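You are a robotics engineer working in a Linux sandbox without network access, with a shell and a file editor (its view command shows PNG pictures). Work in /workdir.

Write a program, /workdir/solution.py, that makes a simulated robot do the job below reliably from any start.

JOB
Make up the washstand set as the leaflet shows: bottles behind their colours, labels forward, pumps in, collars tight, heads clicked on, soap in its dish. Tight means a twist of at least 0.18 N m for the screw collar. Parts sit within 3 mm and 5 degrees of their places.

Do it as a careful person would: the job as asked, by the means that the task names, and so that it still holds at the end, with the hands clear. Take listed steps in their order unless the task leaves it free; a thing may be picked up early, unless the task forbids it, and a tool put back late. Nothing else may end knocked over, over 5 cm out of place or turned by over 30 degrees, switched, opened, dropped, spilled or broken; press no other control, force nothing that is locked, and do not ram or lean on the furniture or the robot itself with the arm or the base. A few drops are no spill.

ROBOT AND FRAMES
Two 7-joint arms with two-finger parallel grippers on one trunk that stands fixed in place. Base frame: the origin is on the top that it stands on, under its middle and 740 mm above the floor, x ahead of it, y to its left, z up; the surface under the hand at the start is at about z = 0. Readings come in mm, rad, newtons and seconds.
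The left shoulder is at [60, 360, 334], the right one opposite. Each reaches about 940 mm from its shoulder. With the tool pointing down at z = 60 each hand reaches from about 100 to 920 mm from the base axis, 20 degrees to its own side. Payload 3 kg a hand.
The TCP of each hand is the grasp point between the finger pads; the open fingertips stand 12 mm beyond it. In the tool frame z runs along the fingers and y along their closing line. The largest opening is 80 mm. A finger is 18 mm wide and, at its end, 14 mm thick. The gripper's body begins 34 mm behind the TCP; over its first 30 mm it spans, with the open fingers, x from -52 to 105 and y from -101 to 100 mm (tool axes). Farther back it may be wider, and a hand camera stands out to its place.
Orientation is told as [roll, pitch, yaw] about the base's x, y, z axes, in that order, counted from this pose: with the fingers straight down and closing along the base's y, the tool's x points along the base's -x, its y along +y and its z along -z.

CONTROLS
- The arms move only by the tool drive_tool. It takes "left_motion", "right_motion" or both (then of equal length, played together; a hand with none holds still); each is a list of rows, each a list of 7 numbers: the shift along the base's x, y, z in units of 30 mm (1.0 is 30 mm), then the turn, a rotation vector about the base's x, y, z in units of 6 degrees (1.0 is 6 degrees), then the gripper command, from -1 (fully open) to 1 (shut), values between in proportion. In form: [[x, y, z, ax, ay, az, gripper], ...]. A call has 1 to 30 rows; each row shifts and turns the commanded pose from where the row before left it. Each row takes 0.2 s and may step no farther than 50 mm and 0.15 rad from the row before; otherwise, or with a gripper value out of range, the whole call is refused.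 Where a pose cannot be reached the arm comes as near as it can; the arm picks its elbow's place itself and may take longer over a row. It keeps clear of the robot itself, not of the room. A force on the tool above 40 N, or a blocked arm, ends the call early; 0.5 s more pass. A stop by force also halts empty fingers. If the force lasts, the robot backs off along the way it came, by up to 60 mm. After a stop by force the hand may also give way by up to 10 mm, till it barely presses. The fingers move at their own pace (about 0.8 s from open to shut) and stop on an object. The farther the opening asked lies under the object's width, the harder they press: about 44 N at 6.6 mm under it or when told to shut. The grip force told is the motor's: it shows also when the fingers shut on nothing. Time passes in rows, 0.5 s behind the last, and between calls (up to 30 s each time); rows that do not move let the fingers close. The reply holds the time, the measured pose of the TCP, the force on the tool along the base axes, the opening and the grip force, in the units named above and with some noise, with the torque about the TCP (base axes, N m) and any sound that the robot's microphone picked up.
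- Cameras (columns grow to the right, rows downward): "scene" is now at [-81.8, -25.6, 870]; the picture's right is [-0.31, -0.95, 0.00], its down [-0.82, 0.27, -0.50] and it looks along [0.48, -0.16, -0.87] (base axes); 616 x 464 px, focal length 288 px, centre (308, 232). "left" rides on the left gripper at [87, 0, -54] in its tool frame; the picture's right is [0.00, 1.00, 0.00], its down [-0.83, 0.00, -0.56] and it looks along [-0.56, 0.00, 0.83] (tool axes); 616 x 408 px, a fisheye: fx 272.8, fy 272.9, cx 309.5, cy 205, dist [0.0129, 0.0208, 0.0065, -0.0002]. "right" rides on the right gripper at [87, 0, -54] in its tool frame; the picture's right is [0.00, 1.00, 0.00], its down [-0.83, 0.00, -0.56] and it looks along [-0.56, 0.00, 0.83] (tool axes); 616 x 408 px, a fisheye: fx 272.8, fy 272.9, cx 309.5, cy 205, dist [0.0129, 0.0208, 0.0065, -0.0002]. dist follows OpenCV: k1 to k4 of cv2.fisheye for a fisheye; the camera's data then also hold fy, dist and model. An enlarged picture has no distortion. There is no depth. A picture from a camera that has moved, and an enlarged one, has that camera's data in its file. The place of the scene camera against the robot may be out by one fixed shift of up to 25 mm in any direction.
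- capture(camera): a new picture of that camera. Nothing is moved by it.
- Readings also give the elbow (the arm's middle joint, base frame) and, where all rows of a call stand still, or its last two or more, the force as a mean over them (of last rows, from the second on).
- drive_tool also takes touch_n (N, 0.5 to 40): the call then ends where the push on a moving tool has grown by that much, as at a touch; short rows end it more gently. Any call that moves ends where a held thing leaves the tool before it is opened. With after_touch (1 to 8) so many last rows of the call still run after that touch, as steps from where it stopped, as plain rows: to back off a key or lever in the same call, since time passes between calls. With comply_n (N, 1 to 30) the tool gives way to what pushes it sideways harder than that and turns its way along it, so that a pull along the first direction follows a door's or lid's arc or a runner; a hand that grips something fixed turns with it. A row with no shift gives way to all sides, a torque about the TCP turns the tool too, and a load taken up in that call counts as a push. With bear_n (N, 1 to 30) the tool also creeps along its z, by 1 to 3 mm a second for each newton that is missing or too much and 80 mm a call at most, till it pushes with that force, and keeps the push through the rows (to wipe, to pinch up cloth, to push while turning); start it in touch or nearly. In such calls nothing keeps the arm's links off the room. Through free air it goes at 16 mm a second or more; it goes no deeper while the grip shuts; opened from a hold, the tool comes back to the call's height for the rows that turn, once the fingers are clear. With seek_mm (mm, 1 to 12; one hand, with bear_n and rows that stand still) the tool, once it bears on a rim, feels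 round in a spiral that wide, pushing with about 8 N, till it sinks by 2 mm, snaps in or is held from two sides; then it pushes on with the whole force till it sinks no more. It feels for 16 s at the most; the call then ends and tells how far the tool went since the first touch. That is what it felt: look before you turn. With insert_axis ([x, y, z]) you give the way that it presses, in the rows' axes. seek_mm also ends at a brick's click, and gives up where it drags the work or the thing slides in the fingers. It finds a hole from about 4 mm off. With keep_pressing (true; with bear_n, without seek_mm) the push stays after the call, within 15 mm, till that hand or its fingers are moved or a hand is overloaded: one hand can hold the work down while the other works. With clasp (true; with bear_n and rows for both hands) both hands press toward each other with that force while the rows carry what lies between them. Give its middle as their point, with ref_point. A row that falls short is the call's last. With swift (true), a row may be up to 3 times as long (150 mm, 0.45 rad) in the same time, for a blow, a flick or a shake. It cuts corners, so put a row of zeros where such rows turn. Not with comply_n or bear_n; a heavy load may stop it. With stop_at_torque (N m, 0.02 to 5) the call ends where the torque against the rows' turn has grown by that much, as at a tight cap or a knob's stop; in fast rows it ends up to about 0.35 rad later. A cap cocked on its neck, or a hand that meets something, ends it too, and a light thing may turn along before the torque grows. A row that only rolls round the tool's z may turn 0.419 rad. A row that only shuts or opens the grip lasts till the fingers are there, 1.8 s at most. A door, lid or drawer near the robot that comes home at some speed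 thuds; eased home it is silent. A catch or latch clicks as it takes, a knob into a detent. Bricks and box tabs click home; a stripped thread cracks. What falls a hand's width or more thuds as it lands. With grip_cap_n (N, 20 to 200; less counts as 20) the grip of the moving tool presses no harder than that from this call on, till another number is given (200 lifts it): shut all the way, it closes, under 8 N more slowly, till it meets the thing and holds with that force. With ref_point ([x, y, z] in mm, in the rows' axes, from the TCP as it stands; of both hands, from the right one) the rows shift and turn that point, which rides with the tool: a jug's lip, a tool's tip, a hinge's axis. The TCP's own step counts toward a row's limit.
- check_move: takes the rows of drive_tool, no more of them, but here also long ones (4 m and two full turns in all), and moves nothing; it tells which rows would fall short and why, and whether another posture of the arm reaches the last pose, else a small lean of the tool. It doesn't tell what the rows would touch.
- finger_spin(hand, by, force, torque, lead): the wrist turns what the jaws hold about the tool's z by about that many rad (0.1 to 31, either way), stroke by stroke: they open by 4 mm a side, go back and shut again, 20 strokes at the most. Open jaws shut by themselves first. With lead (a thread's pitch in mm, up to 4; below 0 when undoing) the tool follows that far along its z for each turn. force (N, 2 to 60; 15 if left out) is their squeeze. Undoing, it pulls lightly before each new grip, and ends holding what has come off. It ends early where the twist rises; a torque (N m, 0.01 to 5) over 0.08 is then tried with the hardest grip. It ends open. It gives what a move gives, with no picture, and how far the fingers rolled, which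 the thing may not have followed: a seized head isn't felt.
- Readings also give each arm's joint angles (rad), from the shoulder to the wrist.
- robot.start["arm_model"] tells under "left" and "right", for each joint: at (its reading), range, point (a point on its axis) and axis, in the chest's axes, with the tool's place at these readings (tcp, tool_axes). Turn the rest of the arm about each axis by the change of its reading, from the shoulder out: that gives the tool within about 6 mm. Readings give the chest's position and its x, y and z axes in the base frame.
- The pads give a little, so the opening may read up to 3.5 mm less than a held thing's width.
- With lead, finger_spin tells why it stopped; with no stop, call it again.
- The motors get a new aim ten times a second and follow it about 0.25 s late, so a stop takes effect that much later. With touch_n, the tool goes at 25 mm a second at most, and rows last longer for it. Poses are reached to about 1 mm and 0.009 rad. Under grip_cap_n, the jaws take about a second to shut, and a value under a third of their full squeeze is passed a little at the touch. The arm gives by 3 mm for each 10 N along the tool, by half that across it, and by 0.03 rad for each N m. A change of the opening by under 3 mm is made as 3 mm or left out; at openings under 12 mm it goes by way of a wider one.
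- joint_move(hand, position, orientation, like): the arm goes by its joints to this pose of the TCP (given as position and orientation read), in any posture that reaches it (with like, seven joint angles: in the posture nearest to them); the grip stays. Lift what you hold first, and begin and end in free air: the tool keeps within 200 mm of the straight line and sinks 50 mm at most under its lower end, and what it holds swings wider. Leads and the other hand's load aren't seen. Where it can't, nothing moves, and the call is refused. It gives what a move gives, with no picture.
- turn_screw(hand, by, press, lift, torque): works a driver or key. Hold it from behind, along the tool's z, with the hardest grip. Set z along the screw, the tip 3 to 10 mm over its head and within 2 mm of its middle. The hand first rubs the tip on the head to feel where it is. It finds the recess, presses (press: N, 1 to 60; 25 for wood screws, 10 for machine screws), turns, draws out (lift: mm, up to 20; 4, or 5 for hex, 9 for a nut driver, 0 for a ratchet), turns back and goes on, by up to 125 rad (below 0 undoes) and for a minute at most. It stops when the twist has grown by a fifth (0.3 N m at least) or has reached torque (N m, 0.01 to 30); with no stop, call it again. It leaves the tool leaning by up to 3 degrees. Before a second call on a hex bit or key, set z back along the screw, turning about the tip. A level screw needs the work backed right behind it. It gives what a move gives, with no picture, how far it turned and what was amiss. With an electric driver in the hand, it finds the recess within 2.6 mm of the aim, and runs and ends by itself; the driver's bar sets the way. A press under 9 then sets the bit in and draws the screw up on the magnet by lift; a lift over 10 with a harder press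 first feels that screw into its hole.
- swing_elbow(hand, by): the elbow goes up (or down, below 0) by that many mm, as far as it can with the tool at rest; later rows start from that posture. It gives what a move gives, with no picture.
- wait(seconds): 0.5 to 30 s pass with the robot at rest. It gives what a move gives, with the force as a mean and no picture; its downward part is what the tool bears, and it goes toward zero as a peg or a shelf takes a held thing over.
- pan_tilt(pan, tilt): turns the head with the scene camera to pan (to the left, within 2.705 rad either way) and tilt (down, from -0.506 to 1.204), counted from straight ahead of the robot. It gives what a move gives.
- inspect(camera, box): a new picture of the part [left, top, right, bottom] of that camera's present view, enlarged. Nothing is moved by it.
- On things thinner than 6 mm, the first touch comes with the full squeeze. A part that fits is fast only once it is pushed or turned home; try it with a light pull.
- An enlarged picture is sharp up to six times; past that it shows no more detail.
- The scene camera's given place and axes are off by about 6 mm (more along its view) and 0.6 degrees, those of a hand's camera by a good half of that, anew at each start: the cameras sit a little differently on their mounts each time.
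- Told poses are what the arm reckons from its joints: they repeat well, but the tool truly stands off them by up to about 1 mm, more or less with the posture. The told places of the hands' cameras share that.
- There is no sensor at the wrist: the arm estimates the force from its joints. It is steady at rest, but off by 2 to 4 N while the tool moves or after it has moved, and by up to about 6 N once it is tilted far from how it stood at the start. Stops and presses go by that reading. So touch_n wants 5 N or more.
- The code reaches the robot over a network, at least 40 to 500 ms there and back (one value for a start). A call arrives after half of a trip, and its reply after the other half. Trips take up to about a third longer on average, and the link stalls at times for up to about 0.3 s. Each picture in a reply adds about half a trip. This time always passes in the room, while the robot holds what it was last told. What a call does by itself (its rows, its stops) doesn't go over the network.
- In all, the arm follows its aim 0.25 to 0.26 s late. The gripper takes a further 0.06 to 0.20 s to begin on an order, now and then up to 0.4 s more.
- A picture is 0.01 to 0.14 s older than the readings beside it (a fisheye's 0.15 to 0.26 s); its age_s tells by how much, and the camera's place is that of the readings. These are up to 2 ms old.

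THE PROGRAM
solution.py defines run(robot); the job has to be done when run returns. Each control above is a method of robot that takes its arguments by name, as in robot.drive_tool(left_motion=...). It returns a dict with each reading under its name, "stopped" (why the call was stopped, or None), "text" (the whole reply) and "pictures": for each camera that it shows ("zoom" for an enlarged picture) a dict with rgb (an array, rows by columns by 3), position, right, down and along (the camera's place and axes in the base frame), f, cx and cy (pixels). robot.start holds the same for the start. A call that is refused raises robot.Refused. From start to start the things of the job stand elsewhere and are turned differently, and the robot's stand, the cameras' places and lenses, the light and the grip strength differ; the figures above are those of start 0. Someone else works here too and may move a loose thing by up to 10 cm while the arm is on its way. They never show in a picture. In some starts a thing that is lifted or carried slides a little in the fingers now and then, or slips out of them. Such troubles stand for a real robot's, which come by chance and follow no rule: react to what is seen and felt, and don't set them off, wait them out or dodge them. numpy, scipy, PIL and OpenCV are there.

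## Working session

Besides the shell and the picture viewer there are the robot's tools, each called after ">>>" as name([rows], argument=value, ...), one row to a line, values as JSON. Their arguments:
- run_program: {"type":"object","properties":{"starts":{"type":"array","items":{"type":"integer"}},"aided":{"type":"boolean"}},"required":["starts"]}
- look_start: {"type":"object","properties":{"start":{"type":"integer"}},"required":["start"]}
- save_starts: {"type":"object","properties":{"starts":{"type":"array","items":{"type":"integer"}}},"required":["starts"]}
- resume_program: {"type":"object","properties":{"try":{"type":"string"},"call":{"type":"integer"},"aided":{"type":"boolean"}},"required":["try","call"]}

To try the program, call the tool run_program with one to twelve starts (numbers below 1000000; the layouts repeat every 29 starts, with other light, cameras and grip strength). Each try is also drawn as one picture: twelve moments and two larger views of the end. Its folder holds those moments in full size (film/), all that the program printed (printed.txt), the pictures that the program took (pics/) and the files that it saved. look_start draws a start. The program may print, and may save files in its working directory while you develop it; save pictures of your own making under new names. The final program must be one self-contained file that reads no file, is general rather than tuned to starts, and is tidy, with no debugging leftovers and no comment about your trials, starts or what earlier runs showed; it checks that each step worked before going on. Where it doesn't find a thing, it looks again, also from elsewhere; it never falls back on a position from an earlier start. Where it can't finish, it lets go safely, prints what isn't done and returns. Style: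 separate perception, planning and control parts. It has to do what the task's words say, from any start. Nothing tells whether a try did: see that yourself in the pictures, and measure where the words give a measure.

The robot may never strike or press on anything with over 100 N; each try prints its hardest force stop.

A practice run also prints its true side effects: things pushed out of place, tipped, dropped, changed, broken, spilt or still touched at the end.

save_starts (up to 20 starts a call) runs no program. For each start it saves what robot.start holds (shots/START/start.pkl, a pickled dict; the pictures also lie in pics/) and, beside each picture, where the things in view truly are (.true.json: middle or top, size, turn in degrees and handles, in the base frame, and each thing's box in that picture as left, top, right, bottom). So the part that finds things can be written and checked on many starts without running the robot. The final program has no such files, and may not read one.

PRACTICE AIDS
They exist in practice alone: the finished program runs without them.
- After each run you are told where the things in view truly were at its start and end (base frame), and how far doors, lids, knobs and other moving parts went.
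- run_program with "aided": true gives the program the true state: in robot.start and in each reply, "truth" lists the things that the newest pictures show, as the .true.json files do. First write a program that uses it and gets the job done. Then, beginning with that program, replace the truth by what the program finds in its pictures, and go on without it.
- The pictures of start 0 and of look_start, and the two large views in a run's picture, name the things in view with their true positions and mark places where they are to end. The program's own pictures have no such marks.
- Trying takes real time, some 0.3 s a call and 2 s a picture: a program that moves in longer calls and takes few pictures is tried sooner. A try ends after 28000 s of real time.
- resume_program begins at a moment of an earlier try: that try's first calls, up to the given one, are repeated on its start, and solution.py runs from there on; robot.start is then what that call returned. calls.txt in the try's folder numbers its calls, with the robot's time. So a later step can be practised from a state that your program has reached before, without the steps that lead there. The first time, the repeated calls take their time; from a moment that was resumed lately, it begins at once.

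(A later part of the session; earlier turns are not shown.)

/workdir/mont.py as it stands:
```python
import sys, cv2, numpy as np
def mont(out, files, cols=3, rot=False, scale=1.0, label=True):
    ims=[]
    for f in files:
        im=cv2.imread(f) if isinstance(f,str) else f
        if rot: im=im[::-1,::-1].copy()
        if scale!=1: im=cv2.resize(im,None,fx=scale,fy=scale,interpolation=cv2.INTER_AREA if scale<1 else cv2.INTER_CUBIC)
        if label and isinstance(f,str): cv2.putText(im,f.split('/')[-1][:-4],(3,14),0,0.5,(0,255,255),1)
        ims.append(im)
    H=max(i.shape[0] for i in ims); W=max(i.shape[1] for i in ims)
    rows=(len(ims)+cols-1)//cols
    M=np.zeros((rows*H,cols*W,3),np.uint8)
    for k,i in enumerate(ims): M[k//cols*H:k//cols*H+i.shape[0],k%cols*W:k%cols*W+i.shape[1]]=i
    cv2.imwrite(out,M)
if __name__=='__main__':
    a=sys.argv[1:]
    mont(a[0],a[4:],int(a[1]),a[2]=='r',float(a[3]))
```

```bash
cd /workdir; cat src/p4_plan.py; cat dev/base.py dev/t_plan.py
```

```text
# ======================================================================================
# Planning
# ======================================================================================

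SHOULDER = np.array([60.0, -360.0, 334.0])
JOINT_RANGE = np.array([[-2.862, -1.728, -2.862, 0.105, -2.862, -0.576, -3.648],
                        [2.862, 1.728, 2.862, 3.037, 2.862, 3.124, 2.077]])
JOINT_RESERVE = np.array([0.1, 0.1, 0.1, 0.02, 0.1, 0.08, 0.08])
PAD_DEPTH = 3.0              # the pads' middle lies this far beyond the TCP
FAR = 60.0                   # clearances beyond this count alike


def azimuth_of(points):
    return np.arctan2(points[..., 1] - SHOULDER[1], points[..., 0] - SHOULDER[0])


def radius_of(points):
    return np.linalg.norm(points[..., :2] - SHOULDER[:2], axis=-1)


def heading_of(tool):
    return np.arctan2(-tool[..., 0, 1], tool[..., 1, 1])


def arm_frames(joints):
    """The tool's pose, the elbow, the wrist and the wrist's bending axis for rows of joint angles."""
    q1, q2, q3, q4, q5, q6, q7 = joints.T
    upper_arm = turn(2, q1) @ turn(1, q2) @ turn(2, q3)
    forearm = upper_arm @ turn(1, q4)
    hand = forearm @ turn(2, q5) @ turn(1, q6)
    elbow = SHOULDER + upper_arm @ (82.5, 0, 316)
    wrist = elbow + forearm @ (-82.5, 0, 384)
    return make_pose(wrist + hand @ (-88, 0, 207), hand @ turn(2, q7)), elbow, wrist, hand[..., 1]


def postures(tools):
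    """For each tool pose the easiest joint angles that reach it, and how strained they are (inf: none do).

    The last joint is tried all over its range; the other six then follow in closed form.
    """
    tip, middle = tools[:, :3, 3], JOINT_RANGE.mean(0)
    q7 = (azimuth_of(tip) - heading_of(tools))[:, None] + np.tile(np.arange(-180, 180, 6) * DEG, 2)
    branch = np.repeat((1, -1), q7.shape[1] // 2)
    hand = tools[:, None, :3, :3] @ turn(2, -q7)
    span = tip[:, None] - hand @ (-88, 0, 207) - SHOULDER
    upper, lower = np.hypot(82.5, 316), np.hypot(82.5, 384)
    with np.errstate(invalid='ignore'):
        q4 = (np.arccos(((span ** 2).sum(2) - upper ** 2 - lower ** 2) / (2 * upper * lower))
              + np.arctan2(82.5, 316) + np.arctan2(82.5, 384))
        in_forearm = turn(1, -q4) @ (82.5, 0, 316) + (-82.5, 0, 384)
        x, y, z = np.einsum('nkij,nki->jnk', hand, span)
        q6 = branch * np.arccos(in_forearm[..., 2] / np.hypot(x, z)) - np.arctan2(x, z)
        q5 = np.arctan2(0, in_forearm[..., 0]) - np.arctan2(y, x * np.cos(q6) + z * np.sin(q6))
        arm = hand @ turn(1, -q6) @ turn(2, -q5) @ turn(1, -q4)
        side = np.where(arm[..., 2, 0] > 0, -1, 1)
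        q1 = np.arctan2(side * arm[..., 1, 2], side * arm[..., 0, 2])
        q2 = side * np.arccos(np.clip(arm[..., 2, 2], -1, 1))
        q3 = np.arctan2(side * arm[..., 2, 1], -side * arm[..., 2, 0])
        joints = middle + wrap(np.stack([q1, q2, q3, q4, q5, q6, q7], -1) - middle)
        spare = np.minimum(joints - JOINT_RANGE[0], JOINT_RANGE[1] - joints) / JOINT_RESERVE
        strain = (2 * ramp(spare, 4, 1).sum(2) + 0.4 * q3 ** 2 + joints[..., 4] ** 2
                  + 20 * ramp((arm @ (82.5, 0, 316))[..., 2], 200, 0))
        strain[~(spare > 1).all(2)] = np.inf
    rows, best = np.arange(len(tools)), strain.argmin(1)
    return joints[rows, best], strain[rows, best]


def box_gaps(tools, boxes, points, as_drums=False):
    """For each tool pose, the least distance from the boxes that ride on it to the points."""
    gaps = np.full(len(tools), FAR)
    boxes = np.array(boxes, np.float32)
    low, high = boxes[:, 0].min(0) - FAR, boxes[:, 1].max(0) + FAR
    for index, tool in enumerate(tools):
        local = ((points - tool[:3, 3]) @ tool[:3, :3]).astype(np.float32)
        if as_drums:
            local[:, 0], local[:, 1] = np.hypot(local[:, 0], local[:, 1]), 0
        local = local[((local > low) & (local < high)).all(1)]
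        if len(local):
            beyond = np.maximum(boxes[:, 0, None] - local, local - boxes[:, 1, None])
            distances = np.linalg.norm(np.maximum(beyond, 0), axis=2) + np.minimum(beyond.max(2), 0)
            gaps[index] = min(FAR, distances.min())
    return gaps


def table_gaps(tools, boxes):
    corners = np.vstack([box_corners(extent) for extent in boxes])
    return (tools[:, 2, :3] @ corners.T).min(1) + tools[:, 2, 3]


class Obstacles:
    """The things that the arm has to miss. Hosts are those that the fingers work on."""

    def __init__(self, things, hosts=()):
        def skins(group):
            return np.vstack([np.zeros((0, 3))] + [place(thing.pose, thing.shape.skin) for thing in group])
        self.all = skins(things)
        self.foreign = skins(thing for thing in things if thing not in hosts)
        self.tall = self.all[(self.all[:, 2] > 90) & (radius_of(self.all) > 110)]

    def clearance(self, tools, joints, opening, load=None):
        """The least gap from fingers, hand, forearm and load (its grasp and boxes) to anything."""
        if not len(tools):
            return np.zeros(0)
        low, high = tools[:, :3, 3].min(0), tools[:, :3, 3].max(0)

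        def near(points, reach):
            return points[np.linalg.norm(points - np.clip(points, low, high), axis=1) < reach + FAR]
        fingers = finger_boxes(opening)
        gaps = [box_gaps(tools, fingers, near(self.foreign, 80)), table_gaps(tools, fingers) + 3,
                box_gaps(tools, HAND_BOXES, near(self.all, 180)), table_gaps(tools, HAND_BOXES),
                box_gaps(tools, WRIST_DRUMS, near(self.tall, 300), as_drums=True)]
        if load:
            carried = tools @ inverse(load[0])
            gaps += [box_gaps(carried, load[1], near(self.foreign, 140)), table_gaps(carried, load[1])]
        _, elbow, wrist, axis = arm_frames(joints)
        tall = near(self.tall, 480)
        for (share, aside, radius), side in itertools.product(((0, 42, 58), (0.3, 55, 66), (0.6, 20, 66)), (-1, 1)):
            centres = wrist + share * (elbow - wrist) + side * aside * axis
            squares = (centres ** 2).sum(1)[:, None] + (tall ** 2).sum(1) - 2 * centres @ tall.T
            gaps += [np.sqrt(squares.min(1, initial=1e6)) - radius, centres[:, 2] - radius]
        return np.min(gaps, 0)

    def costs(self, tools, opening, rises=(0,), least=2.5):
        """How awkward each tool pose is, also when lifted by the rises; inf where it can't be had."""
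        costs = np.zeros(len(tools))
        for rise in rises:
            live = np.flatnonzero(np.isfinite(costs))
            lifted = raised(tools[live], rise)
            joints, strain = postures(lifted)
            gaps, reached = np.zeros(len(live)), np.isfinite(strain)
            gaps[reached] = self.clearance(lifted[reached], joints[reached], opening)
            costs[live] = np.where(gaps > least, np.maximum(costs[live], strain + 30 / np.maximum(gaps, 1)), np.inf)
        return costs


@dataclass
class Grasps:
    """Ways to hold a part. Those of one family are alike once the part is in its place."""
    poses: np.ndarray        # the tool in the part's frame
    widths: np.ndarray
    families: np.ndarray
    costs: np.ndarray


def grasps_of(kind, upright):
    """The grasps on a standing part, or else the wider choice for one that has to be stood up."""
    leans, depths = (kind.leans, (0,)) if upright else (range(-80, 81, 10), (0, 4))
    spout = np.vstack([tube((0, -y, 17.8), (0, -y - 1, 17.8), 3.3) for y in range(13, 36, 3)])
    rows, families = [], {}
    for (heading, width, y, cost), lean, depth in itertools.product(kind.grips, leans, depths):
        rotation = tool_rotation(heading * DEG, lean * DEG)
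        height = max(kind.grip_height, kind.tip_floor + 9 * np.cos(lean * DEG) + 9.5 * abs(np.sin(lean * DEG)))
        pose = make_pose((0, y, height) - (PAD_DEPTH + depth) * rotation[:, 2], rotation)
        if kind is HEADS and y == 0 and box_gaps(pose[None], finger_boxes(width), spout)[0] < 1:
            continue
        mirrored = kind.symmetry == 180 and heading >= 180
        family = (heading % kind.symmetry if kind.symmetry else 0, -y if mirrored else y, lean, depth)
        rows.append((pose, width, families.setdefault(family, len(families)),
                     cost + (lean / 18) ** 2 * upright + depth / 2))
    return Grasps(*map(np.array, zip(*rows)))


def grasp_costs(obstacles, grasps, pose, play, rises, wanted=None):
    """The cost of each grasp on a part at this pose, with the fingers so much wider than the part."""
    tools = pose @ grasps.poses
    usable = (abs(tools[:, 2, 1]) < 0.3) & (tools[:, 2, 2] < -0.1) & (True if wanted is None else wanted)
    costs = np.full(len(tools), np.inf)
    for width in set(grasps.widths[usable]):
        group = usable & (grasps.widths == width)
        costs[group] = obstacles.costs(tools[group], min(80, width + play), rises)
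    return costs


def best_pairs(grasps, pick_costs, put_costs):
    """(cost, grasp to pick with, grasp to put down with) for each family, the cheapest first."""
    pairs = []
    for family in set(grasps.families):
        members = np.flatnonzero(grasps.families == family)
        pick, put = members[pick_costs[members].argmin()], members[put_costs[members].argmin()]
        pairs.append((pick_costs[pick] + put_costs[put] + grasps.costs[pick], pick, put))
    return sorted(pair for pair in pairs if np.isfinite(pair[0]))


def joint_samples(waypoints):
    """Closely spaced postures along straight joint moves through the waypoints."""
    legs = [np.linspace(a, b, 2 + int(max(abs(b - a)[:6].max() / 0.05, abs(b - a)[6] / 0.2)))
            for a, b in zip(waypoints, waypoints[1:])]
    return np.vstack(legs)


def plan_route(obstacles, start, goal, opening, load=None):
    """Postures that lead from the start posture to the goal posture, over the things if need be."""
    ends = np.array([start, goal])
    tools = arm_frames(ends)[0]
    allowed = obstacles.clearance(tools, ends, opening, load)
    best, best_margin = None, -8.0
    for height, reach in [(0, 0)] + list(itertools.product((130, 190, 250, 310, 370, 430), (700, 430))):
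        waypoints = [start, goal]
        if height:
            overs = tools.copy()
            overs[:, 2, 3] = np.maximum(overs[:, 2, 3], height)
            radii = radius_of(overs[:, :3, 3])
            overs[:, :2, 3] = SHOULDER[:2] + (overs[:, :2, 3] - SHOULDER[:2]) * (np.minimum(radii, reach) / radii)[:, None]
            for _ in range(5):
                joints, strain = postures(overs)
                overs[:, :3, 3] += 25 * (strain > 3)[:, None] * turn(2, azimuth_of(overs[:, :3, 3]))[:, :, 0]
            if np.isinf(strain).any():
                continue
            waypoints = [start, *joints, goal]
        samples = joint_samples(waypoints)
        path = arm_frames(samples)[0]
        from_ends = np.linalg.norm(path[:, None, :3] - tools[:, :3], axis=2) @ (100, 100, 0, 1)
        wanted = np.minimum(25, (0.7 * allowed + 0.1 * from_ends - 2).min(1))
        margin = (obstacles.clearance(path, samples, opening, load) - wanted).min()
        if margin > best_margin:
            best, best_margin = waypoints, margin
        if margin >= 0:
            break
    if best is None:
        raise Trouble('no free way for the arm')
    return best


def view_poses(target, distance, headings, leans):
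    """Tool poses from which the camera has the target in the part of its view that is free of the fingers."""
    rotations = np.array([tool_rotation(heading, lean) for heading in headings for lean in leans])
    sight = np.array([-np.sin(24 * DEG), 0, np.cos(24 * DEG)])
    return make_pose(target - rotations @ (CAMERA_IN_TOOL[:3, 3] + distance * sight), rotations)
import sys,pickle,json,glob,os,time; sys.path.insert(0,'.')
for f in sorted(glob.glob('src/p*.py'),key=lambda f:f.split('/')[1].split('_')[0]): exec(compile(open(f).read(),f,'exec'))
from mont import mont
np.set_printoptions(precision=2,suppress=True,linewidth=200)
def layout(s):
    T={}
    for c in ('scene','left','right'):
        j=json.load(open(f'shots/{s}/pics/000_{c}.true.json')); j=j if isinstance(j,list) else j.get('things',j)
        for t in j: T[(t['name'],tuple(t['centre']))]=t
    return list(T.values())
def true_pose(t):
    n=t['name']; x,y,z=t['centre']; a=t['yaw']*DEG
    if 'pump head' in n: return flat_pose(x-11.5*np.sin(a),y+11.5*np.cos(a),z-12,a)
    if 'insert' in n: return flat_pose(x,y,z+35.5,a)
    return flat_pose(x,y,t['foot_top_z'][0],a)
def true_things(ts):
    out=[]
    for t in ts:
        n=t['name']; T=true_pose(t)
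        if 'caddy' in n: out.append(Thing('caddy',CADDY,T,'pale'))
        elif 'bottle' in n: out.append(Thing(n.split()[0]+' bottle',BOTTLE,T,n.split()[0],BOTTLES))
        elif 'insert' in n: out.append(Thing('pump',INSERT,T,'pale',INSERTS))
        elif 'collar' in n: out.append(Thing('collar',COLLAR,T,'black',COLLARS))
        elif 'pump head' in n: out.append(Thing('head',HEAD,T,'black',HEADS))
        elif 'soap' in n: out.append(Thing('soap',SOAP,T,'pink',SOAPS))
        elif 'leaflet' in n: out+=[Thing('leaflet',LEAFLET,T),Thing('wall',WALL,T)]
    ins=[t for t in out if t.kind is INSERTS]
    if len(ins)==3: out.append(Thing('stand',STAND,flat_pose(*np.mean([t.pose[:2,3] for t in ins],0),0,yaw_of(ins[0].pose))))
    return out+[Thing('mast',MAST,np.eye(4)),Thing('arm foot',ARM_FOOT,flat_pose(*SHOULDER[:2]))]
exec(open('dev/base.py').read())
def lean_of(T): return np.degrees(np.arctan2(T[2,0],-T[2,2])).round()
for s in map(int,sys.argv[1:]) if sys.argv[1:] else range(20):
    t0=time.time(); things=true_things(layout(s)); C=[t for t in things if t.name=='caddy'][0]; line=[]
    stacks=[[] for _ in range(3)]
    def do(part,goal,hosts):
        g=grasps_of(part.kind,True); o1=Obstacles(things,[part]+[t for t in things if t.name=='stand' and part.kind is INSERTS]); o2=Obstacles([t for t in things if t is not part],hosts)
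        pick=grasp_costs(o1,g,part.pose,16,(0,60)); put=grasp_costs(o2,g,goal,10,(0,50,100),np.isin(g.families,g.families[np.isfinite(pick)]))
        p=best_pairs(g,pick,put); p0=part.pose; part.pose=goal
        if not p: line.append(f"{part.name[:6]}:NONE(pick {np.isfinite(pick).sum()} put {np.isfinite(grasp_costs(o2,g,goal,10,(0,50,100))).sum()})"); return
        c,i,j=p[0]; A=(p0@g.poses[i])[None]; B=(goal@g.poses[j])[None]; qa,sa=postures(A); qb,sb=postures(B)
        ex=f"[s{sa[0]:.0f},{sb[0]:.0f} g{o1.clearance(A,qa,min(80,g.widths[i]+16))[0]:.0f},{o2.clearance(B,qb,g.widths[i]+10)[0]:.0f}]" if c>11 else ''
        line.append(f"{part.name[:1]}:{lean_of(g.poses[i]):.0f}/{c:.0f}{ex}")
    order=sorted(range(3),key=lambda k:radius_of(place(C.pose,(POCKET_X[k],POCKET_Y,0))))
    for k in order:
        b=[t for t in things if t.colour==('yellow','green','purple')[k]][0]; do(b,C.pose@flat_pose(POCKET_X[k],POCKET_Y,12),[]); stacks[k].append(b)
    for kind,z in ((INSERTS,NECK_TOP),(COLLARS,COLLAR_LOOSE),(HEADS,HEAD_HOME)):
        for k,p in zip(order,[t for t in things if t.kind is kind]):
            do(p,raised(stacks[k][0].pose,z),stacks[k]); stacks[k].append(p)
    do([t for t in things if t.kind is SOAPS][0],raised(C.pose@DISH,2.5),[])
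    print(s,' '.join(line),f'{time.time()-t0:.1f}s',flush=True)
```

```bash
cd /workdir; cat dev/xlib.py; cat dev/x6.py; cat dev/x4.py dev/x5.py; cat mont.py dev/ml.py; cat dev/measure.py; cat runs/008_start0/printed.txt | tail -60
```

```text
import numpy as np, pickle, cv2
from scipy.spatial.transform import Rotation as Rot
R0=np.diag([-1.,1,-1])
def Rof(o): return Rot.from_euler('xyz',o).as_matrix()@R0
def Rz(a): return Rot.from_euler('z',a,degrees=True).as_matrix()
def Ry(a): return Rot.from_euler('y',a,degrees=True).as_matrix()
def Rx(a): return Rot.from_euler('x',a,degrees=True).as_matrix()
def proj(c,P):
    d=np.array(P,float)-c['position']; x,y,z=d@c['right'],d@c['down'],d@c['along']
    if c.get('model')=='fisheye':
        r=np.hypot(x,y)+1e-9; t=np.arctan2(r,z); k=c['dist']; td=t*(1+k[0]*t**2+k[1]*t**4+k[2]*t**6+k[3]*t**8)
        return c['cx']+c['f']*td*x/r, c['cy']+c['fy']*td*y/r
    return c['cx']+c['f']*x/z, c['cy']+c['f']*y/z
class X:
    def __init__(s,robot):
        s.r=robot; s.st=dict(robot.start); s.log=[]; s.g={'left':-1,'right':-1}
        s.cam={k:{a:b for a,b in v.items() if a!='rgb'} for k,v in robot.start.get('pictures',{}).items()}
        s.cmd={h:s.pose(h) for h in ('left','right')}
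        for h in s.g: s.g[h]=1-min(80,s.st[h+'_grip_width'])/40 if s.st[h+'_grip_force']<3 else 1
    def pose(s,h): return np.array(s.st[h+'_position']),Rof(s.st[h+'_orientation'])
    def upd(s,r): s.st.update({k:v for k,v in r.items() if k!='pictures'}); return r
    def show(s,h,r,tag=''):
        print(tag,h,r[h+'_position'],np.round(np.degrees(r[h+'_orientation']),1).tolist(),'F',r[h+'_force'],'T',r[h+'_torque'],'w',r[h+'_grip_width'],r[h+'_grip_force'],'t',r['t'],[l[:260] for l in r['text'].split('\n') if not l.startswith(('t:','left_','right_','chest','head pan','left joints','right joints'))])
    def move(s,h,p=None,R=None,w=None,step=40,still=0,tag='',**k):
        p0,Ra=s.cmd[h]
        if p is None: p=p0
        if R is None: R=Ra
        if w is not None: s.g[h]=float(np.clip(1-w/40,-1,1))
        d=np.array(p)-p0; rv=Rot.from_matrix(R@Ra.T).as_rotvec()
        n=int(max(1,np.ceil(np.linalg.norm(d)/step),np.ceil(np.linalg.norm(rv)/0.14)))
        row=[float(v) for v in list(d/n/30)+list(np.degrees(rv)/n/6)+[s.g[h]]]
        r=s.upd(s.r.drive_tool(**{h+'_motion':[row]*n+[[0]*6+[s.g[h]]]*still},**k)); s.show(h,r,tag)
        s.cmd[h]=s.pose(h) if r['stopped'] else (np.array(p,float),R)
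        return r
    def grip(s,h,w,n=1,**k):
        s.g[h]=float(np.clip(1-w/40,-1,1))
        r=s.upd(s.r.drive_tool(**{h+'_motion':[[0]*6+[s.g[h]]]*n},**k)); s.show(h,r,'grip'); return r
    def camnow(s,cam):
        c=dict(s.cam[cam])
        if cam!='scene':
            p,R=s.pose(cam)
            c['position']=p+R@[86.3,0,-54]; c['right']=R@[0,1,0]; c['down']=R@[-.827,0,-.562]; c['along']=R@[-.562,0,.827]
        return c
    def keep(s,r,key,cam,tag):
        s.upd(r); pic=r['pictures'][key]
        s.log.append(dict(pic=pic,cam=cam,tag=tag,st={k:v for k,v in s.st.items() if k not in('pictures','arm_model')}))
        return pic
    def cap(s,cam,tag=''):
        pic=s.keep(s.r.capture(camera=cam),cam,cam,tag); s.cam[cam]={a:b for a,b in pic.items() if a!='rgb'}; return pic
    def box(s,cam,box,tag=''):
        H=464 if cam=='scene' else 408
        b=[int(max(0,box[0])),int(max(0,box[1])),int(min(616,box[2])),int(min(H,box[3]))]
        r=s.r.inspect(camera=cam,box=b); pass
        return s.keep(r,'zoom',cam,tag)
    def zoom(s,cam,P,w,tag='',asp=0.75):
        u,v=proj(s.camnow(cam),P); h=w*asp
        return s.box(cam,[u-w/2,v-h/2,u+w/2,v+h/2],tag)
    def aim(s,h,P,dist,yaw,tilt,off=(0,0)):
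        R=Rz(yaw)@Ry(tilt)@R0
        c=np.array(P)-dist*(R@np.array([-.562+0.827*off[1],off[0],.827+0.562*off[1]]))
        return s.move(h,c-R@[86.3,0,-54],R,still=2)
    def save(s): pickle.dump(s.log,open('log.pkl','wb'))
    def things(s,name): return [t for t in s.st['truth'] if name in t['name']]
def run(robot):
    x=X(robot)
    try: go(x,robot)
    finally: x.save()
def near(x,name,P): 
    return [(t['centre'],t['yaw'],t['tilt']) for t in x.things(name) if np.hypot(t['centre'][0]-P[0],t['centre'][1]-P[1])<130*(name=='caddy')+30]
def go(x,robot):
    H='right'; x.cap(H)
    C=np.array([431.6,-273.6,0]); Rc=Rz(50)
    def O(yaw,tilt=0): return Rz(yaw)@Ry(tilt)@R0
    def to(P,yaw,tilt=0,z=230):
        r=x.upd(robot.joint_move(hand=H,position=[P[0],P[1],z],orientation=[0,np.radians(tilt),np.radians(yaw)],like=[0.,-0.2,0,2.5,0,0.9,-np.radians(yaw)])); x.show(H,r,'jm'); print(r['right_joint angles']); x.cmd[H]=(np.array([P[0],P[1],z]),O(yaw,tilt))
    def state(P,z=125):
        x.zoom(H,[P[0],P[1],z],170,'s',1.0); print('   truth',near(x,'collar',P),near(x,'bottle',P),near(x,'insert',P),near(x,'head',P))
    P=np.array([354,-313,0]); to(P,0,20); z=133.
    x.move(H,[P[0],P[1],z],w=44,still=2)
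    for k in range(8):
        x.grip(H,0,1,grip_cap_n=22); z-=0.7; a=x.move(H,[P[0],P[1],z],O(-90,20),still=2)['right_torque'][2]; b=x.grip(H,44)['right_torque'][2]; print('TWIST',a-b, x.st['right_joint angles']); state(P)
        if a-b>0.2: break
        x.move(H,[P[0],P[1],z],O(0,20))
    x.move(H,[P[0],P[1],230])
    for i,(b,yaw,sp,tilt,P) in enumerate([([621.3,-455.5],48,48,0,[457,-190]),([575.3,-413.5],48,48,0,[405,-252]),([530.3,-345.5],84,-66,-25,[354,-313])]):
        to(b,yaw,tilt); x.move(H,[*b,70],w=44,still=2); x.zoom(H,[*b,25],150,'head',1.0)
        x.move(H,[*b,28],still=2); x.grip(H,0,grip_cap_n=[25,60,25][i]); x.move(H,[*b,60],step=8); x.move(H,[*b,230],still=2); x.zoom(H,[*b,225],170,'heldhead',1.0); print(near(x,'head',b))
        y2=yaw+(-40-sp); to(P,y2,tilt); x.move(H,[*P,186],still=2); state(P,165)
        x.move(H,[*P,150],step=2,touch_n=6,tag='touch'); state(P,165)
        if i<2:
            for k in range(14):
                p=x.cmd[H][0]; r=x.move(H,p-[0,0,1.5],still=2,tag='press')
                if r['stopped'] or r['right_force'][2]>30: break
            state(P,160)
            x.move(H,x.cmd[H][0]+[0,0,8],step=2,still=2); state(P,160)
            x.grip(H,44); x.move(H,[*P,200],still=2); state(P,160)
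        else:
            x.grip(H,44); x.move(H,[*P,200],still=2); state(P,160)
            x.grip(H,0); x.move(H,[*P,200],O(y2,0)); x.move(H,[*P,150],step=2,touch_n=30,tag='push'); state(P,160)
            x.move(H,[*P,215],still=2); state(P,160)
        x.move(H,[*P,240],w=44)
    b=[115,-130]; to([300,-150],37,20,260); x.move(H,[*b,100],w=80,still=2); x.zoom(H,[*b,12],200,'soap',1.0)
    x.move(H,[*b,20],still=2); x.grip(H,0,grip_cap_n=20); x.move(H,[*b,120],still=2); x.zoom(H,[*b,112],260,'heldsoap',1.0); print(near(x,'soap',b))
    x.move(H,[200,-130,260]); x.move(H,[*b,120]); x.move(H,[*b,30]); x.move(H,[*b,10],step=3,touch_n=6); x.grip(H,80); x.move(H,[*b,120])
def run(robot):
    x=X(robot)
    try: go(x,robot)
    finally: x.save()
def yawto(x,p,yaw,cur,**k):
    p0=x.pose('right')[0]; n=int(abs(yaw-cur)//120)+1
    for i in range(1,n+1): x.move('right',p0+(np.array(p)-p0)*i/n,Rz(cur+(yaw-cur)*i/n)@R0,**k)
    return yaw
def near(x,name,P): 
    print([(t['centre'],t['yaw'],t['tilt'],t['foot_top_z'],{k:v for k,v in t.items() if k not in('name','centre','size','yaw','tilt','foot_top_z')}) for t in x.things(name) if np.hypot(t['centre'][0]-P[0],t['centre'][1]-P[1])<30])
def go(x,robot):
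    H='right'; cur=-40; x.cap(H)
    C=np.array([431.6,-273.6,0]); Rc=Rz(50)
    for i,b in enumerate([[402,-482],[458,-516],[487,-596]]):
        cur=yawto(x,[*b,220],-20,cur)
        x.move(H,[*b,60],w=50,still=2); x.zoom(H,[*b,10],110,'collar',1.0)
        x.move(H,[*b,18.5],still=2); x.grip(H,0,grip_cap_n=25)
        x.move(H,[*b,220],still=2); x.zoom(H,[*b,212],150,'heldcollar',1.0)
        P=C+Rc@[80*(1-i),35.4,0]
        cur=yawto(x,[P[0],P[1],220],50,cur)
        x.move(H,[P[0],P[1],185],still=2);x.move(H,[P[0],P[1],185],still=2); x.zoom(H,[P[0],P[1],160],170,'overstem',1.0)
        x.move(H,[P[0],P[1],150],step=5,touch_n=6,tag='down')
        x.move(H,[P[0],P[1],120],step=2,touch_n=6,tag='down'); x.zoom(H,[P[0],P[1],125],170,'down',1.0); near(x,'collar',P)
        if i==0:
            for k in range(3):
                r=x.upd(robot.finger_spin(hand=H,by=6.28,force=20,torque=0.25,lead=3)); x.show(H,r,'spin'); x.zoom(H,[P[0],P[1],125],170,'spun',1.0); near(x,'collar',P); near(x,'bottle',P)
                if k==0: print(r['text'], list(r))
            x.g[H]=1-50/40
        elif i==1:
            for k in range(16):
                r=x.upd(robot.drive_tool(right_motion=[[0,0,-0.125/30,0,0,-2.5,1]]*3,stop_at_torque=0.25)); x.show(H,r,'turn')
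                if k%3==2 or r['stopped']: x.zoom(H,[P[0],P[1],125],170,'turned',1.0); near(x,'collar',P); near(x,'bottle',P)
                if r['stopped']: break
                if k%3==2:
                    x.grip(H,42); x.upd(robot.drive_tool(right_motion=[[0,0,0,0,0,2.5,x.g[H]]]*9)); x.grip(H,0)
        else:
            r=x.upd(robot.finger_spin(hand=H,by=25,force=20,torque=0.3,lead=3)); x.show(H,r,'spin'); x.zoom(H,[P[0],P[1],125],170,'spun',1.0); near(x,'collar',P); near(x,'bottle',P)
        x.grip(H,50); cur=np.degrees(x.st['right_orientation'][2]); print(x.st['right_joint angles'])
        x.move(H,[P[0],P[1],185],still=2); x.zoom(H,[P[0],P[1],130],130,'placed',1.0); near(x,'collar',P); near(x,'insert',P); print(x.things('caddy'))
        x.move(H,[P[0],P[1],220])
def run(robot):
    x=X(robot)
    try: go(x,robot)
    finally: x.save()
def near(x,name,P): 
    return [(t['centre'],t['yaw'],t['tilt']) for t in x.things(name) if np.hypot(t['centre'][0]-P[0],t['centre'][1]-P[1])<130*(name=='caddy')+30]
def go(x,robot):
    H='right'; x.cap(H)
    C=np.array([431.6,-273.6,0]); Rc=Rz(50)
    def rows(r,**k): return x.upd(robot.drive_tool(right_motion=[[float(v) for v in a] for a in r],**k))
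    def to(P,yaw):
        r=x.upd(robot.joint_move(hand=H,position=[P[0],P[1],230],orientation=[0,0,np.radians(yaw)],like=[0.3,-0.3,0,2.5,0,0.9,0.3-np.radians(yaw)])); x.show(H,r,'jm'); print(r['right_joint angles'])
    def state(P):
        x.zoom(H,[P[0],P[1],125],300,'s',1.0); print('   truth',near(x,'collar',P),near(x,'bottle',P),near(x,'caddy',P))
    def creep(P,step,limit,nmax):
        x.grip(H,0,2); t0=x.st['right_torque'][2]; s=''
        for k in range(nmax):
            r=rows([[0,0,-2.5*step/360/30,0,0,-step/6,1]]); s+=f" {np.degrees(r['right_orientation'][2]):.1f}:{r['right_torque'][2]:.2f}"
            if r.get('sound') or 'sound' in r['text'] or 'heard' in r['text']: s+=' SOUND '+r['text'][-200:]
            if r['right_torque'][2]-t0>limit: break
        print(s); a=x.upd(robot.wait(seconds=1))['right_torque'][2]; state(P); x.grip(H,42,2); b=x.upd(robot.wait(seconds=1))['right_torque'][2]; print('held',a,'free',b); state(P)
        return a-b
    P=C+Rc@[80,35.4,0]; to(P,100); x.move(H,[P[0],P[1],132],w=44,still=2)
    for k in range(6):
        if creep(P,6,0.35,25)>0.2: break
        rows([[0,0,0,0,0,(100-np.degrees(x.st['right_orientation'][2]))/6/10,x.g[H]]]*10)
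    creep(P,1.5,0.3,20)
    x.move(H,[P[0],P[1],230])
    P=C+Rc@[0,35.4,0]; to(P,60); x.move(H,[P[0],P[1],134],w=44,still=2)
    for k in range(3):
        r=x.upd(robot.finger_spin(hand=H,by=18,force=20,torque=0.25,lead=2.5)); x.show(H,r,'spin'); print(r['stopped'],r['right_joint angles']); state(P)
        if r['stopped'] or r['fingers rolled']<17: break
    creep(P,1.0,0.4,20)
    x.move(H,[P[0],P[1],230])
    # settling
    to(P,30); p0=x.pose(H)[0]; cmd=np.array([P[0],P[1],230.]); rng=np.random.default_rng(0)
    for k in range(14):
        d=rng.normal(size=3)*[10,10,5]*(1 if k%2==0 else 0.06); cmd=cmd+d
        rows([[*(d/30),0,0,0,x.g[H]]]); e=x.pose(H)[0]-cmd
        rows([[0]*6+[x.g[H]]]*3); print(d.round(1),e.round(1),(x.pose(H)[0]-cmd).round(1))
import sys, cv2, numpy as np
def mont(out, files, cols=3, rot=False, scale=1.0, label=True):
    ims=[]
    for f in files:
        im=cv2.imread(f) if isinstance(f,str) else f
        if rot: im=im[::-1,::-1].copy()
        if scale!=1: im=cv2.resize(im,None,fx=scale,fy=scale,interpolation=cv2.INTER_AREA if scale<1 else cv2.INTER_CUBIC)
        if label and isinstance(f,str): cv2.putText(im,f.split('/')[-1][:-4],(3,14),0,0.5,(0,255,255),1)
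        ims.append(im)
    H=max(i.shape[0] for i in ims); W=max(i.shape[1] for i in ims)
    rows=(len(ims)+cols-1)//cols
    M=np.zeros((rows*H,cols*W,3),np.uint8)
    for k,i in enumerate(ims): M[k//cols*H:k//cols*H+i.shape[0],k%cols*W:k%cols*W+i.shape[1]]=i
    cv2.imwrite(out,M)
if __name__=='__main__':
    a=sys.argv[1:]
    mont(a[0],a[4:],int(a[1]),a[2]=='r',float(a[3]))
import sys,pickle,cv2; sys.path.insert(0,'.')
from mont import mont
L=pickle.load(open(sys.argv[1]+'/log.pkl','rb')); ims=[]
for a in sys.argv[5:]:
    idx=range(int(a.split(':')[0]),min(len(L),int(a.split(':')[1]))) if ':' in a else [int(a)] if a.lstrip('-').isdigit() else [i for i,l in enumerate(L) if l['tag'].startswith(a)]
    for i in idx:
        l=L[i]; im=l['pic']['rgb'][:,:,::-1]
        im=(im[::-1,::-1] if l['cam']!='scene' else im).copy(); s=float(sys.argv[4])
        im=cv2.resize(im,None,fx=s,fy=s,interpolation=cv2.INTER_AREA); cv2.putText(im,f"{i} {l['tag']}",(3,14),0,.5,(0,255,255),1); ims.append(im)
mont(sys.argv[2],ims,int(sys.argv[3]))
import sys,pickle; sys.path.insert(0,'.')
for f in ('p1_shapes','p1b_models','p2_see'): exec(open(f'src/{f}.py').read())
from mont import mont
from scipy.optimize import least_squares
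np.set_printoptions(precision=2,suppress=True,linewidth=200)
def tool(st): return make_pose(st['right_position'],Rotation.from_euler('xyz',st['right_orientation']).as_matrix()@TOOL_DOWN)
cal=Calibration(make_pose((-4.2,-.55,-2.2),from_rotation_vector(np.radians([-.02,-.48,.26]))),np.array([.33,-.62,4.85]))
LOG={r:pickle.load(open(f'runs/00{r}_start0/log.pkl','rb')) for r in (4,5,6,7,8)}
def pic(r,i):
    l=LOG[r][i]; p=Picture(l['pic'],cal,(tool(l['st']),hand_screens(l['st']['right_grip_width']))); p.st=l['st']; return p
def truth(p,name,near=None):
    ts=[t for t in p.st['truth'] if name in t['name']]
    c=tool(p.st)[:3,3] if near is None else near
    return min(ts,key=lambda t:np.linalg.norm(np.array(t['centre'])[:2]-c[:2]))
def draw(p,shape,colour,pose,blockers=(),reach=1.,text=''):
    im=p.rgb[:,:,::-1].copy()
    own=[] if shape.pieces else [(pose,[e+[[.4],[-.4]] for e in shape.boxes])]
    pts,n,o=outline(p,shape,pose,400); ok=p.shows(pts,[*blockers,*own])
    for uv,k in zip(p.project(pts),ok): cv2.circle(im,tuple(np.round(uv*16).astype(int).clip(-1e5,1e5).astype(int)),14,(255,255,0) if k else (0,0,255),-1,cv2.LINE_AA,4)
    im=im[::-1,::-1].copy(); cv2.putText(im,text,(3,16),0,.55,(0,255,255),1); return im
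def refine(build,g,views,colour,free,iters=4):
    """views: list of [pics, pose, slack, blockers]; fits shape numbers g together with the poses."""
    g=np.array(g,float); g0=g.copy()
    for it in range(iters):
        sh=build(g); obs=[]
        for v in views:
            f=fit_pose(v[0],sh,colour,v[1],np.array(v[2])/ (1 if it==0 else 3),v[3],COARSE+FINE if it==0 else FINE); v[1]=f.pose
            for p in v[0]:
                e=find_edges(p,sh,colour,f.pose,1.5 if it<2 else .8,v[3])
                if not e: continue
                k=e.strengths>.5; outer=~np.isnan(e.contrasts)
                obs.append((p,v,p.project(e.points+e.slopes*e.offsets[:,None])[k],outer[k],e.pixel))
        def res(x):
            gg=g.copy(); gg[free]=x[:len(free)]; sh=build(gg); out=[]; D=x[len(free):].reshape(-1,6)
            for p,v,q,outer,px in obs:
                d=D[[id(w) for w in views].index(id(v))]; T=make_pose(v[1][:3,3]+d[:3],from_rotation_vector(d[3:])@v[1][:3,:3])
                best=np.full(len(q),1e9)
                for pc in sh.pieces:
                    uv=p.project(place(T,pc)); h=uv[cv2.convexHull(uv.astype(np.float32),returnPoints=False)[:,0]]; t=unit(np.roll(h,-1,0)-h); n=t[:,::-1]*(1,-1)
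                    best=np.minimum(best,((q[:,None]-h)*n).sum(2).max(1))
                if len(sh.creases):
                    h=p.project(place(T,sh.creases))[:,0]; h=h[cv2.convexHull(h.astype(np.float32),returnPoints=False)[:,0]]; t=unit(np.roll(h,-1,0)-h); n=t[:,::-1]*(1,-1)
                    best=np.where(outer,best,((q[:,None]-h)*n).sum(2).max(1))
                out.append(best*px)
            return np.concatenate(out+[(x[:len(free)]-g0[free])*.08]+[d/np.array(v[2])*.3 for d,v in zip(D,views)])
        r=least_squares(res,np.r_[g[free],np.zeros(6*len(views))],loss='soft_l1',f_scale=.1,diff_step=None,x_scale=np.r_[np.ones(len(free)),np.tile([1,1,1,.02,.02,.02],len(views))],max_nfev=12)
        g[free]=r.x[:len(free)]
        for d,v in zip(r.x[len(free):].reshape(-1,6),views): v[1]=make_pose(v[1][:3,3]+d[:3],from_rotation_vector(d[3:])@v[1][:3,:3])
        print(it,g,np.median(abs(r.fun)).round(3),np.percentile(abs(r.fun),90).round(3))
    for v in views: print(v[1][:3,3],np.degrees(yaw_of(v[1])).round(1),np.degrees(tilt_of(v[1])).round(1))
    return g
touch right [404.8, -252.1, 149.6] [0.0, -0.1, -39.9] F [0.2, 0.5, 0.0] T [0.03, 0.12, -0.05] w 24.4 44.4 t 717.0 []
   truth [] [] [] [([414.0, -259.0, 142.0], 50.0, 0)]
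press right [404.8, -252.0, 148.7] [0.0, -0.1, -39.9] F [-0.1, 0.1, 0.0] T [0.0, 0.05, -0.01] w 24.4 43.4 t 718.6 []
press right [404.8, -252.0, 147.4] [0.0, -0.1, -39.9] F [-0.5, -0.4, 0.0] T [-0.06, 0.04, -0.11] w 24.4 43.7 t 719.9 []
press right [404.8, -251.9, 145.9] [0.0, -0.1, -39.9] F [-0.5, 0.2, 0.5] T [-0.18, -0.04, -0.02] w 24.4 44.0 t 721.2 []
press right [405.0, -251.7, 144.2] [0.0, -0.1, -39.9] F [-0.1, -0.9, -1.2] T [-0.09, 0.02, -0.06] w 24.4 44.3 t 722.5 []
press right [405.0, -252.1, 142.6] [0.0, -0.1, -39.9] F [0.1, -0.4, -0.3] T [-0.12, 0.02, -0.06] w 24.4 43.5 t 723.8 []
press right [405.2, -251.9, 141.2] [0.0, -0.1, -39.9] F [0.1, -0.2, 0.4] T [-0.13, -0.03, -0.09] w 24.4 44.1 t 725.1 []
press right [405.3, -251.8, 139.9] [0.2, -0.1, -39.9] F [0.0, -1.5, 2.0] T [0.15, -0.16, -0.06] w 24.4 44.1 t 726.4 []
press right [405.5, -251.6, 139.3] [0.6, -0.1, -39.8] F [-0.6, -1.0, 3.9] T [0.24, -0.23, 0.05] w 24.4 44.1 t 727.7 []
press right [405.4, -251.7, 138.8] [0.9, -0.1, -39.8] F [-0.1, -0.8, 5.6] T [0.38, -0.3, 0.18] w 24.4 44.0 t 729.0 []
press right [406.0, -250.9, 138.4] [1.4, -0.2, -39.9] F [-1.6, -1.0, 8.4] T [0.54, -0.48, 0.16] w 24.4 43.9 t 730.3 []
press right [406.5, -250.9, 137.9] [1.8, -0.3, -39.8] F [-2.4, -1.2, 11.1] T [0.7, -0.62, 0.2] w 24.4 44.4 t 731.6 []
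press right [407.1, -251.5, 137.5] [2.1, -0.4, -39.6] F [-2.4, -0.6, 12.9] T [0.69, -0.65, 0.18] w 24.4 44.4 t 732.9 []
press right [407.5, -250.8, 136.9] [2.5, -0.5, -39.6] F [-3.7, -0.6, 14.9] T [0.83, -0.76, 0.15] w 24.4 44.1 t 734.3 []
press right [407.3, -251.0, 136.4] [2.7, -0.6, -39.5] F [-4.6, -2.4, 16.8] T [1.19, -0.88, 0.18] w 24.4 44.2 t 735.5 []
   truth [] [] [] [([417.0, -258.0, 129.0], 51.0, 3)]
 right [405.6, -251.5, 138.9] [0.7, -0.1, -39.8] F [1.3, 0.3, 3.9] T [0.29, -0.07, 0.01] w 24.4 43.4 t 737.7 []
   truth [] [] [] [([414.0, -258.0, 131.0], 50.0, 1)]
grip right [405.4, -251.5, 138.9] [0.8, -0.1, -39.7] F [1.3, -0.4, -0.1] T [0.11, 0.06, -0.08] w 44.5 0.1 t 739.9 []
 right [404.9, -251.5, 200.1] [0.1, 0.2, -39.8] F [-0.3, -1.3, -0.8] T [-0.01, -0.19, -0.14] w 44.5 0.0 t 741.5 []
   truth [] [] [] []
 right [405.0, -252.1, 240.0] [0.2, 0.1, -39.8] F [0.5, -1.0, -1.3] T [0.01, 0.0, -0.11] w 44.5 0.1 t 742.7 []
jm right [530.8, -345.0, 230.1] [0.3, -25.0, 83.6] F [1.1, 2.1, -0.5] T [-0.25, 0.22, 0.07] w 44.5 0.2 t 747.4 []
[0.379, -0.072, -0.461, 2.45, 0.562, 0.831, -1.943]
 right [529.8, -345.5, 69.6] [0.1, -25.1, 84.2] F [0.3, 1.0, -1.6] T [-0.11, -0.05, 0.04] w 44.5 0.1 t 749.3 []
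 right [530.3, -346.3, 28.5] [0.2, -25.0, 84.3] F [2.3, -1.0, 0.2] T [-0.01, 0.3, 0.32] w 44.5 0.0 t 751.1 []
grip right [530.1, -345.5, 28.2] [0.0, -25.1, 84.0] F [1.0, 1.6, -1.6] T [-0.09, 0.04, 0.12] w 24.8 25.5 t 753.0 []
 right [529.7, -345.4, 59.9] [0.0, -25.1, 84.1] F [1.6, 1.2, -1.8] T [-0.09, 0.17, 0.13] w 24.8 25.7 t 754.5 []
 right [529.5, -345.6, 230.2] [0.0, -25.0, 84.1] F [1.9, 1.2, -0.8] T [-0.13, 0.27, 0.19] w 24.8 26.2 t 756.6 []
[([535.0, -357.0, 223.0], 24.0, 0)]
jm right [353.7, -312.6, 230.2] [0.1, -24.9, 109.7] F [1.4, 1.7, -0.5] T [-0.2, 0.04, 0.13] w 24.8 25.6 t 758.6 []
[0.204, -0.562, -0.265, 2.887, 0.319, 0.984, -2.129]
 right [353.5, -313.1, 185.7] [0.1, -24.9, 109.8] F [0.0, 1.9, -0.9] T [-0.03, -0.01, 0.01] w 24.8 26.4 t 760.1 []
   truth [([354.0, -313.0, 121.0], -145.0, 0)] [([354.0, -313.0, 69.0], 48.0, 0)] [([354.0, -313.0, 89.0], -122.0, 0)] [([363.0, -321.0, 179.0], 50.0, 0)]
touch right [354.1, -313.2, 172.8] [0.1, -24.9, 109.8] F [1.1, 1.0, -0.6] T [-0.12, 0.11, 0.08] w 24.8 25.4 t 763.0 ["stopped in row 9 (right hand): the force on the tool changed by as much as was asked; the commanded pose now lies on the row's line, as far along as the tool got"]
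   truth [([355.0, -314.0, 121.0], -144.0, 0)] [([354.0, -314.0, 69.0], 49.0, 0)] [([355.0, -314.0, 90.0], -121.0, 0)] [([364.0, -322.0, 165.0], 50.0, 0)]
grip right [354.1, -313.2, 172.8] [0.1, -24.9, 109.8] F [1.4, 0.9, -1.3] T [-0.13, 0.12, 0.07] w 43.8 0.1 t 764.4 []
 right [353.6, -313.1, 199.8] [0.1, -24.9, 109.8] F [0.4, 1.4, -0.3] T [-0.16, 0.02, 0.05] w 43.8 0.0 t 765.7 []
   truth [([354.0, -313.0, 121.0], -144.0, 0)] [([354.0, -313.0, 69.0], 49.0, 0)] [([354.0, -314.0, 89.0], -121.0, 0)] [([363.0, -321.0, 165.0], 50.0, 0)]
grip right [353.7, -313.1, 199.6] [0.1, -24.9, 109.8] F [0.5, 1.3, -0.3] T [-0.15, 0.01, 0.03] w 0.0 32.0 t 768.5 []
 right [353.8, -313.0, 200.0] [-0.3, -0.2, 109.9] F [0.1, -0.3, -0.4] T [-0.02, 0.02, -0.07] w 0.0 32.1 t 770.0 []
push right [354.7, -312.1, 187.0] [-0.2, -0.3, 110.0] F [1.2, -1.1, 1.2] T [0.09, 0.23, 0.0] w 0.0 31.5 t 773.4 ["stopped in row 14 (right hand): the force on the tool changed by as much as was asked; the commanded pose now lies on the row's line, as far along as the tool got"]
   truth [([354.0, -313.0, 121.0], -144.0, 0)] [([354.0, -313.0, 68.0], 49.0, 0)] [([355.0, -313.0, 89.0], -121.0, 0)] [([364.0, -321.0, 163.0], 50.0, 1)]
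 right [352.7, -314.0, 214.5] [-0.3, -0.3, 110.0] F [0.3, -0.9, -1.7] T [0.01, -0.01, -0.07] w 0.0 32.2 t 775.0 []
   truth [([354.0, -313.0, 121.0], -144.0, 0)] [([354.0, -313.0, 69.0], 49.0, 0)] [([355.0, -313.0, 89.0], -121.0, 0)] [([364.0, -321.0, 163.0], 50.0, 1)]
 right [353.1, -313.4, 239.7] [0.1, 0.1, 110.0] F [0.5, -1.4, -0.3] T [0.02, -0.01, 0.01] w 43.6 0.1 t 776.7 []
jm right [299.8, -150.3, 259.9] [0.0, 20.0, 37.1] F [-1.4, -1.4, -0.1] T [0.12, -0.11, -0.12] w 43.6 0.1 t 779.8 []
[0.164, -0.457, 0.532, 2.628, 0.223, 1.279, -0.141]
 right [115.6, -129.8, 100.1] [0.0, 20.0, 37.1] F [-0.5, -1.2, -1.2] T [0.12, -0.05, -0.05] w 79.6 0.1 t 782.3 []
 right [115.5, -129.6, 19.7] [0.0, 20.1, 37.1] F [-0.5, -0.7, -0.3] T [0.08, -0.08, 0.0] w 79.6 0.2 t 784.1 []
grip right [115.4, -129.8, 19.6] [0.0, 20.0, 37.1] F [-0.6, -1.0, -0.3] T [0.11, -0.11, -0.03] w 62.0 17.6 t 786.2 []
 right [114.8, -129.8, 119.9] [0.0, 20.1, 37.0] F [-1.2, -1.0, -1.0] T [0.04, -0.18, 0.02] w 62.0 17.8 t 787.9 []
[([114.0, -130.0, 113.0], 127.0, 0)]
 right [200.8, -130.0, 259.6] [0.0, 20.1, 37.1] F [-1.8, -1.5, 0.4] T [0.09, -0.28, -0.06] w 62.0 17.5 t 790.0 []
 right [114.2, -130.1, 119.6] [0.0, 20.0, 37.0] F [0.2, -1.3, -0.9] T [0.11, -0.21, -0.04] w 62.0 17.8 t 791.7 []
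 right [115.1, -129.1, 30.2] [0.1, 20.0, 37.1] F [-1.7, -0.9, -0.7] T [0.11, -0.25, 0.02] w 62.0 18.0 t 793.1 []
 right [115.3, -129.9, 19.1] [0.0, 20.0, 37.1] F [0.2, -1.4, -2.0] T [0.05, -0.01, -0.15] w 62.0 17.4 t 795.0 ["stopped in row 5 (right hand): the force on the tool changed by as much as was asked; the commanded pose now lies on the row's line, as far along as the tool got"]
grip right [115.2, -130.0, 19.0] [0.0, 20.0, 37.1] F [-0.1, -1.7, -1.1] T [0.04, -0.07, -0.11] w 80.0 0.1 t 796.1 []
 right [114.4, -130.1, 119.5] [0.0, 19.8, 37.0] F [-1.0, -0.9, 0.4] T [0.11, -0.28, -0.2] w 80.0 0.1 t 797.4 []
```

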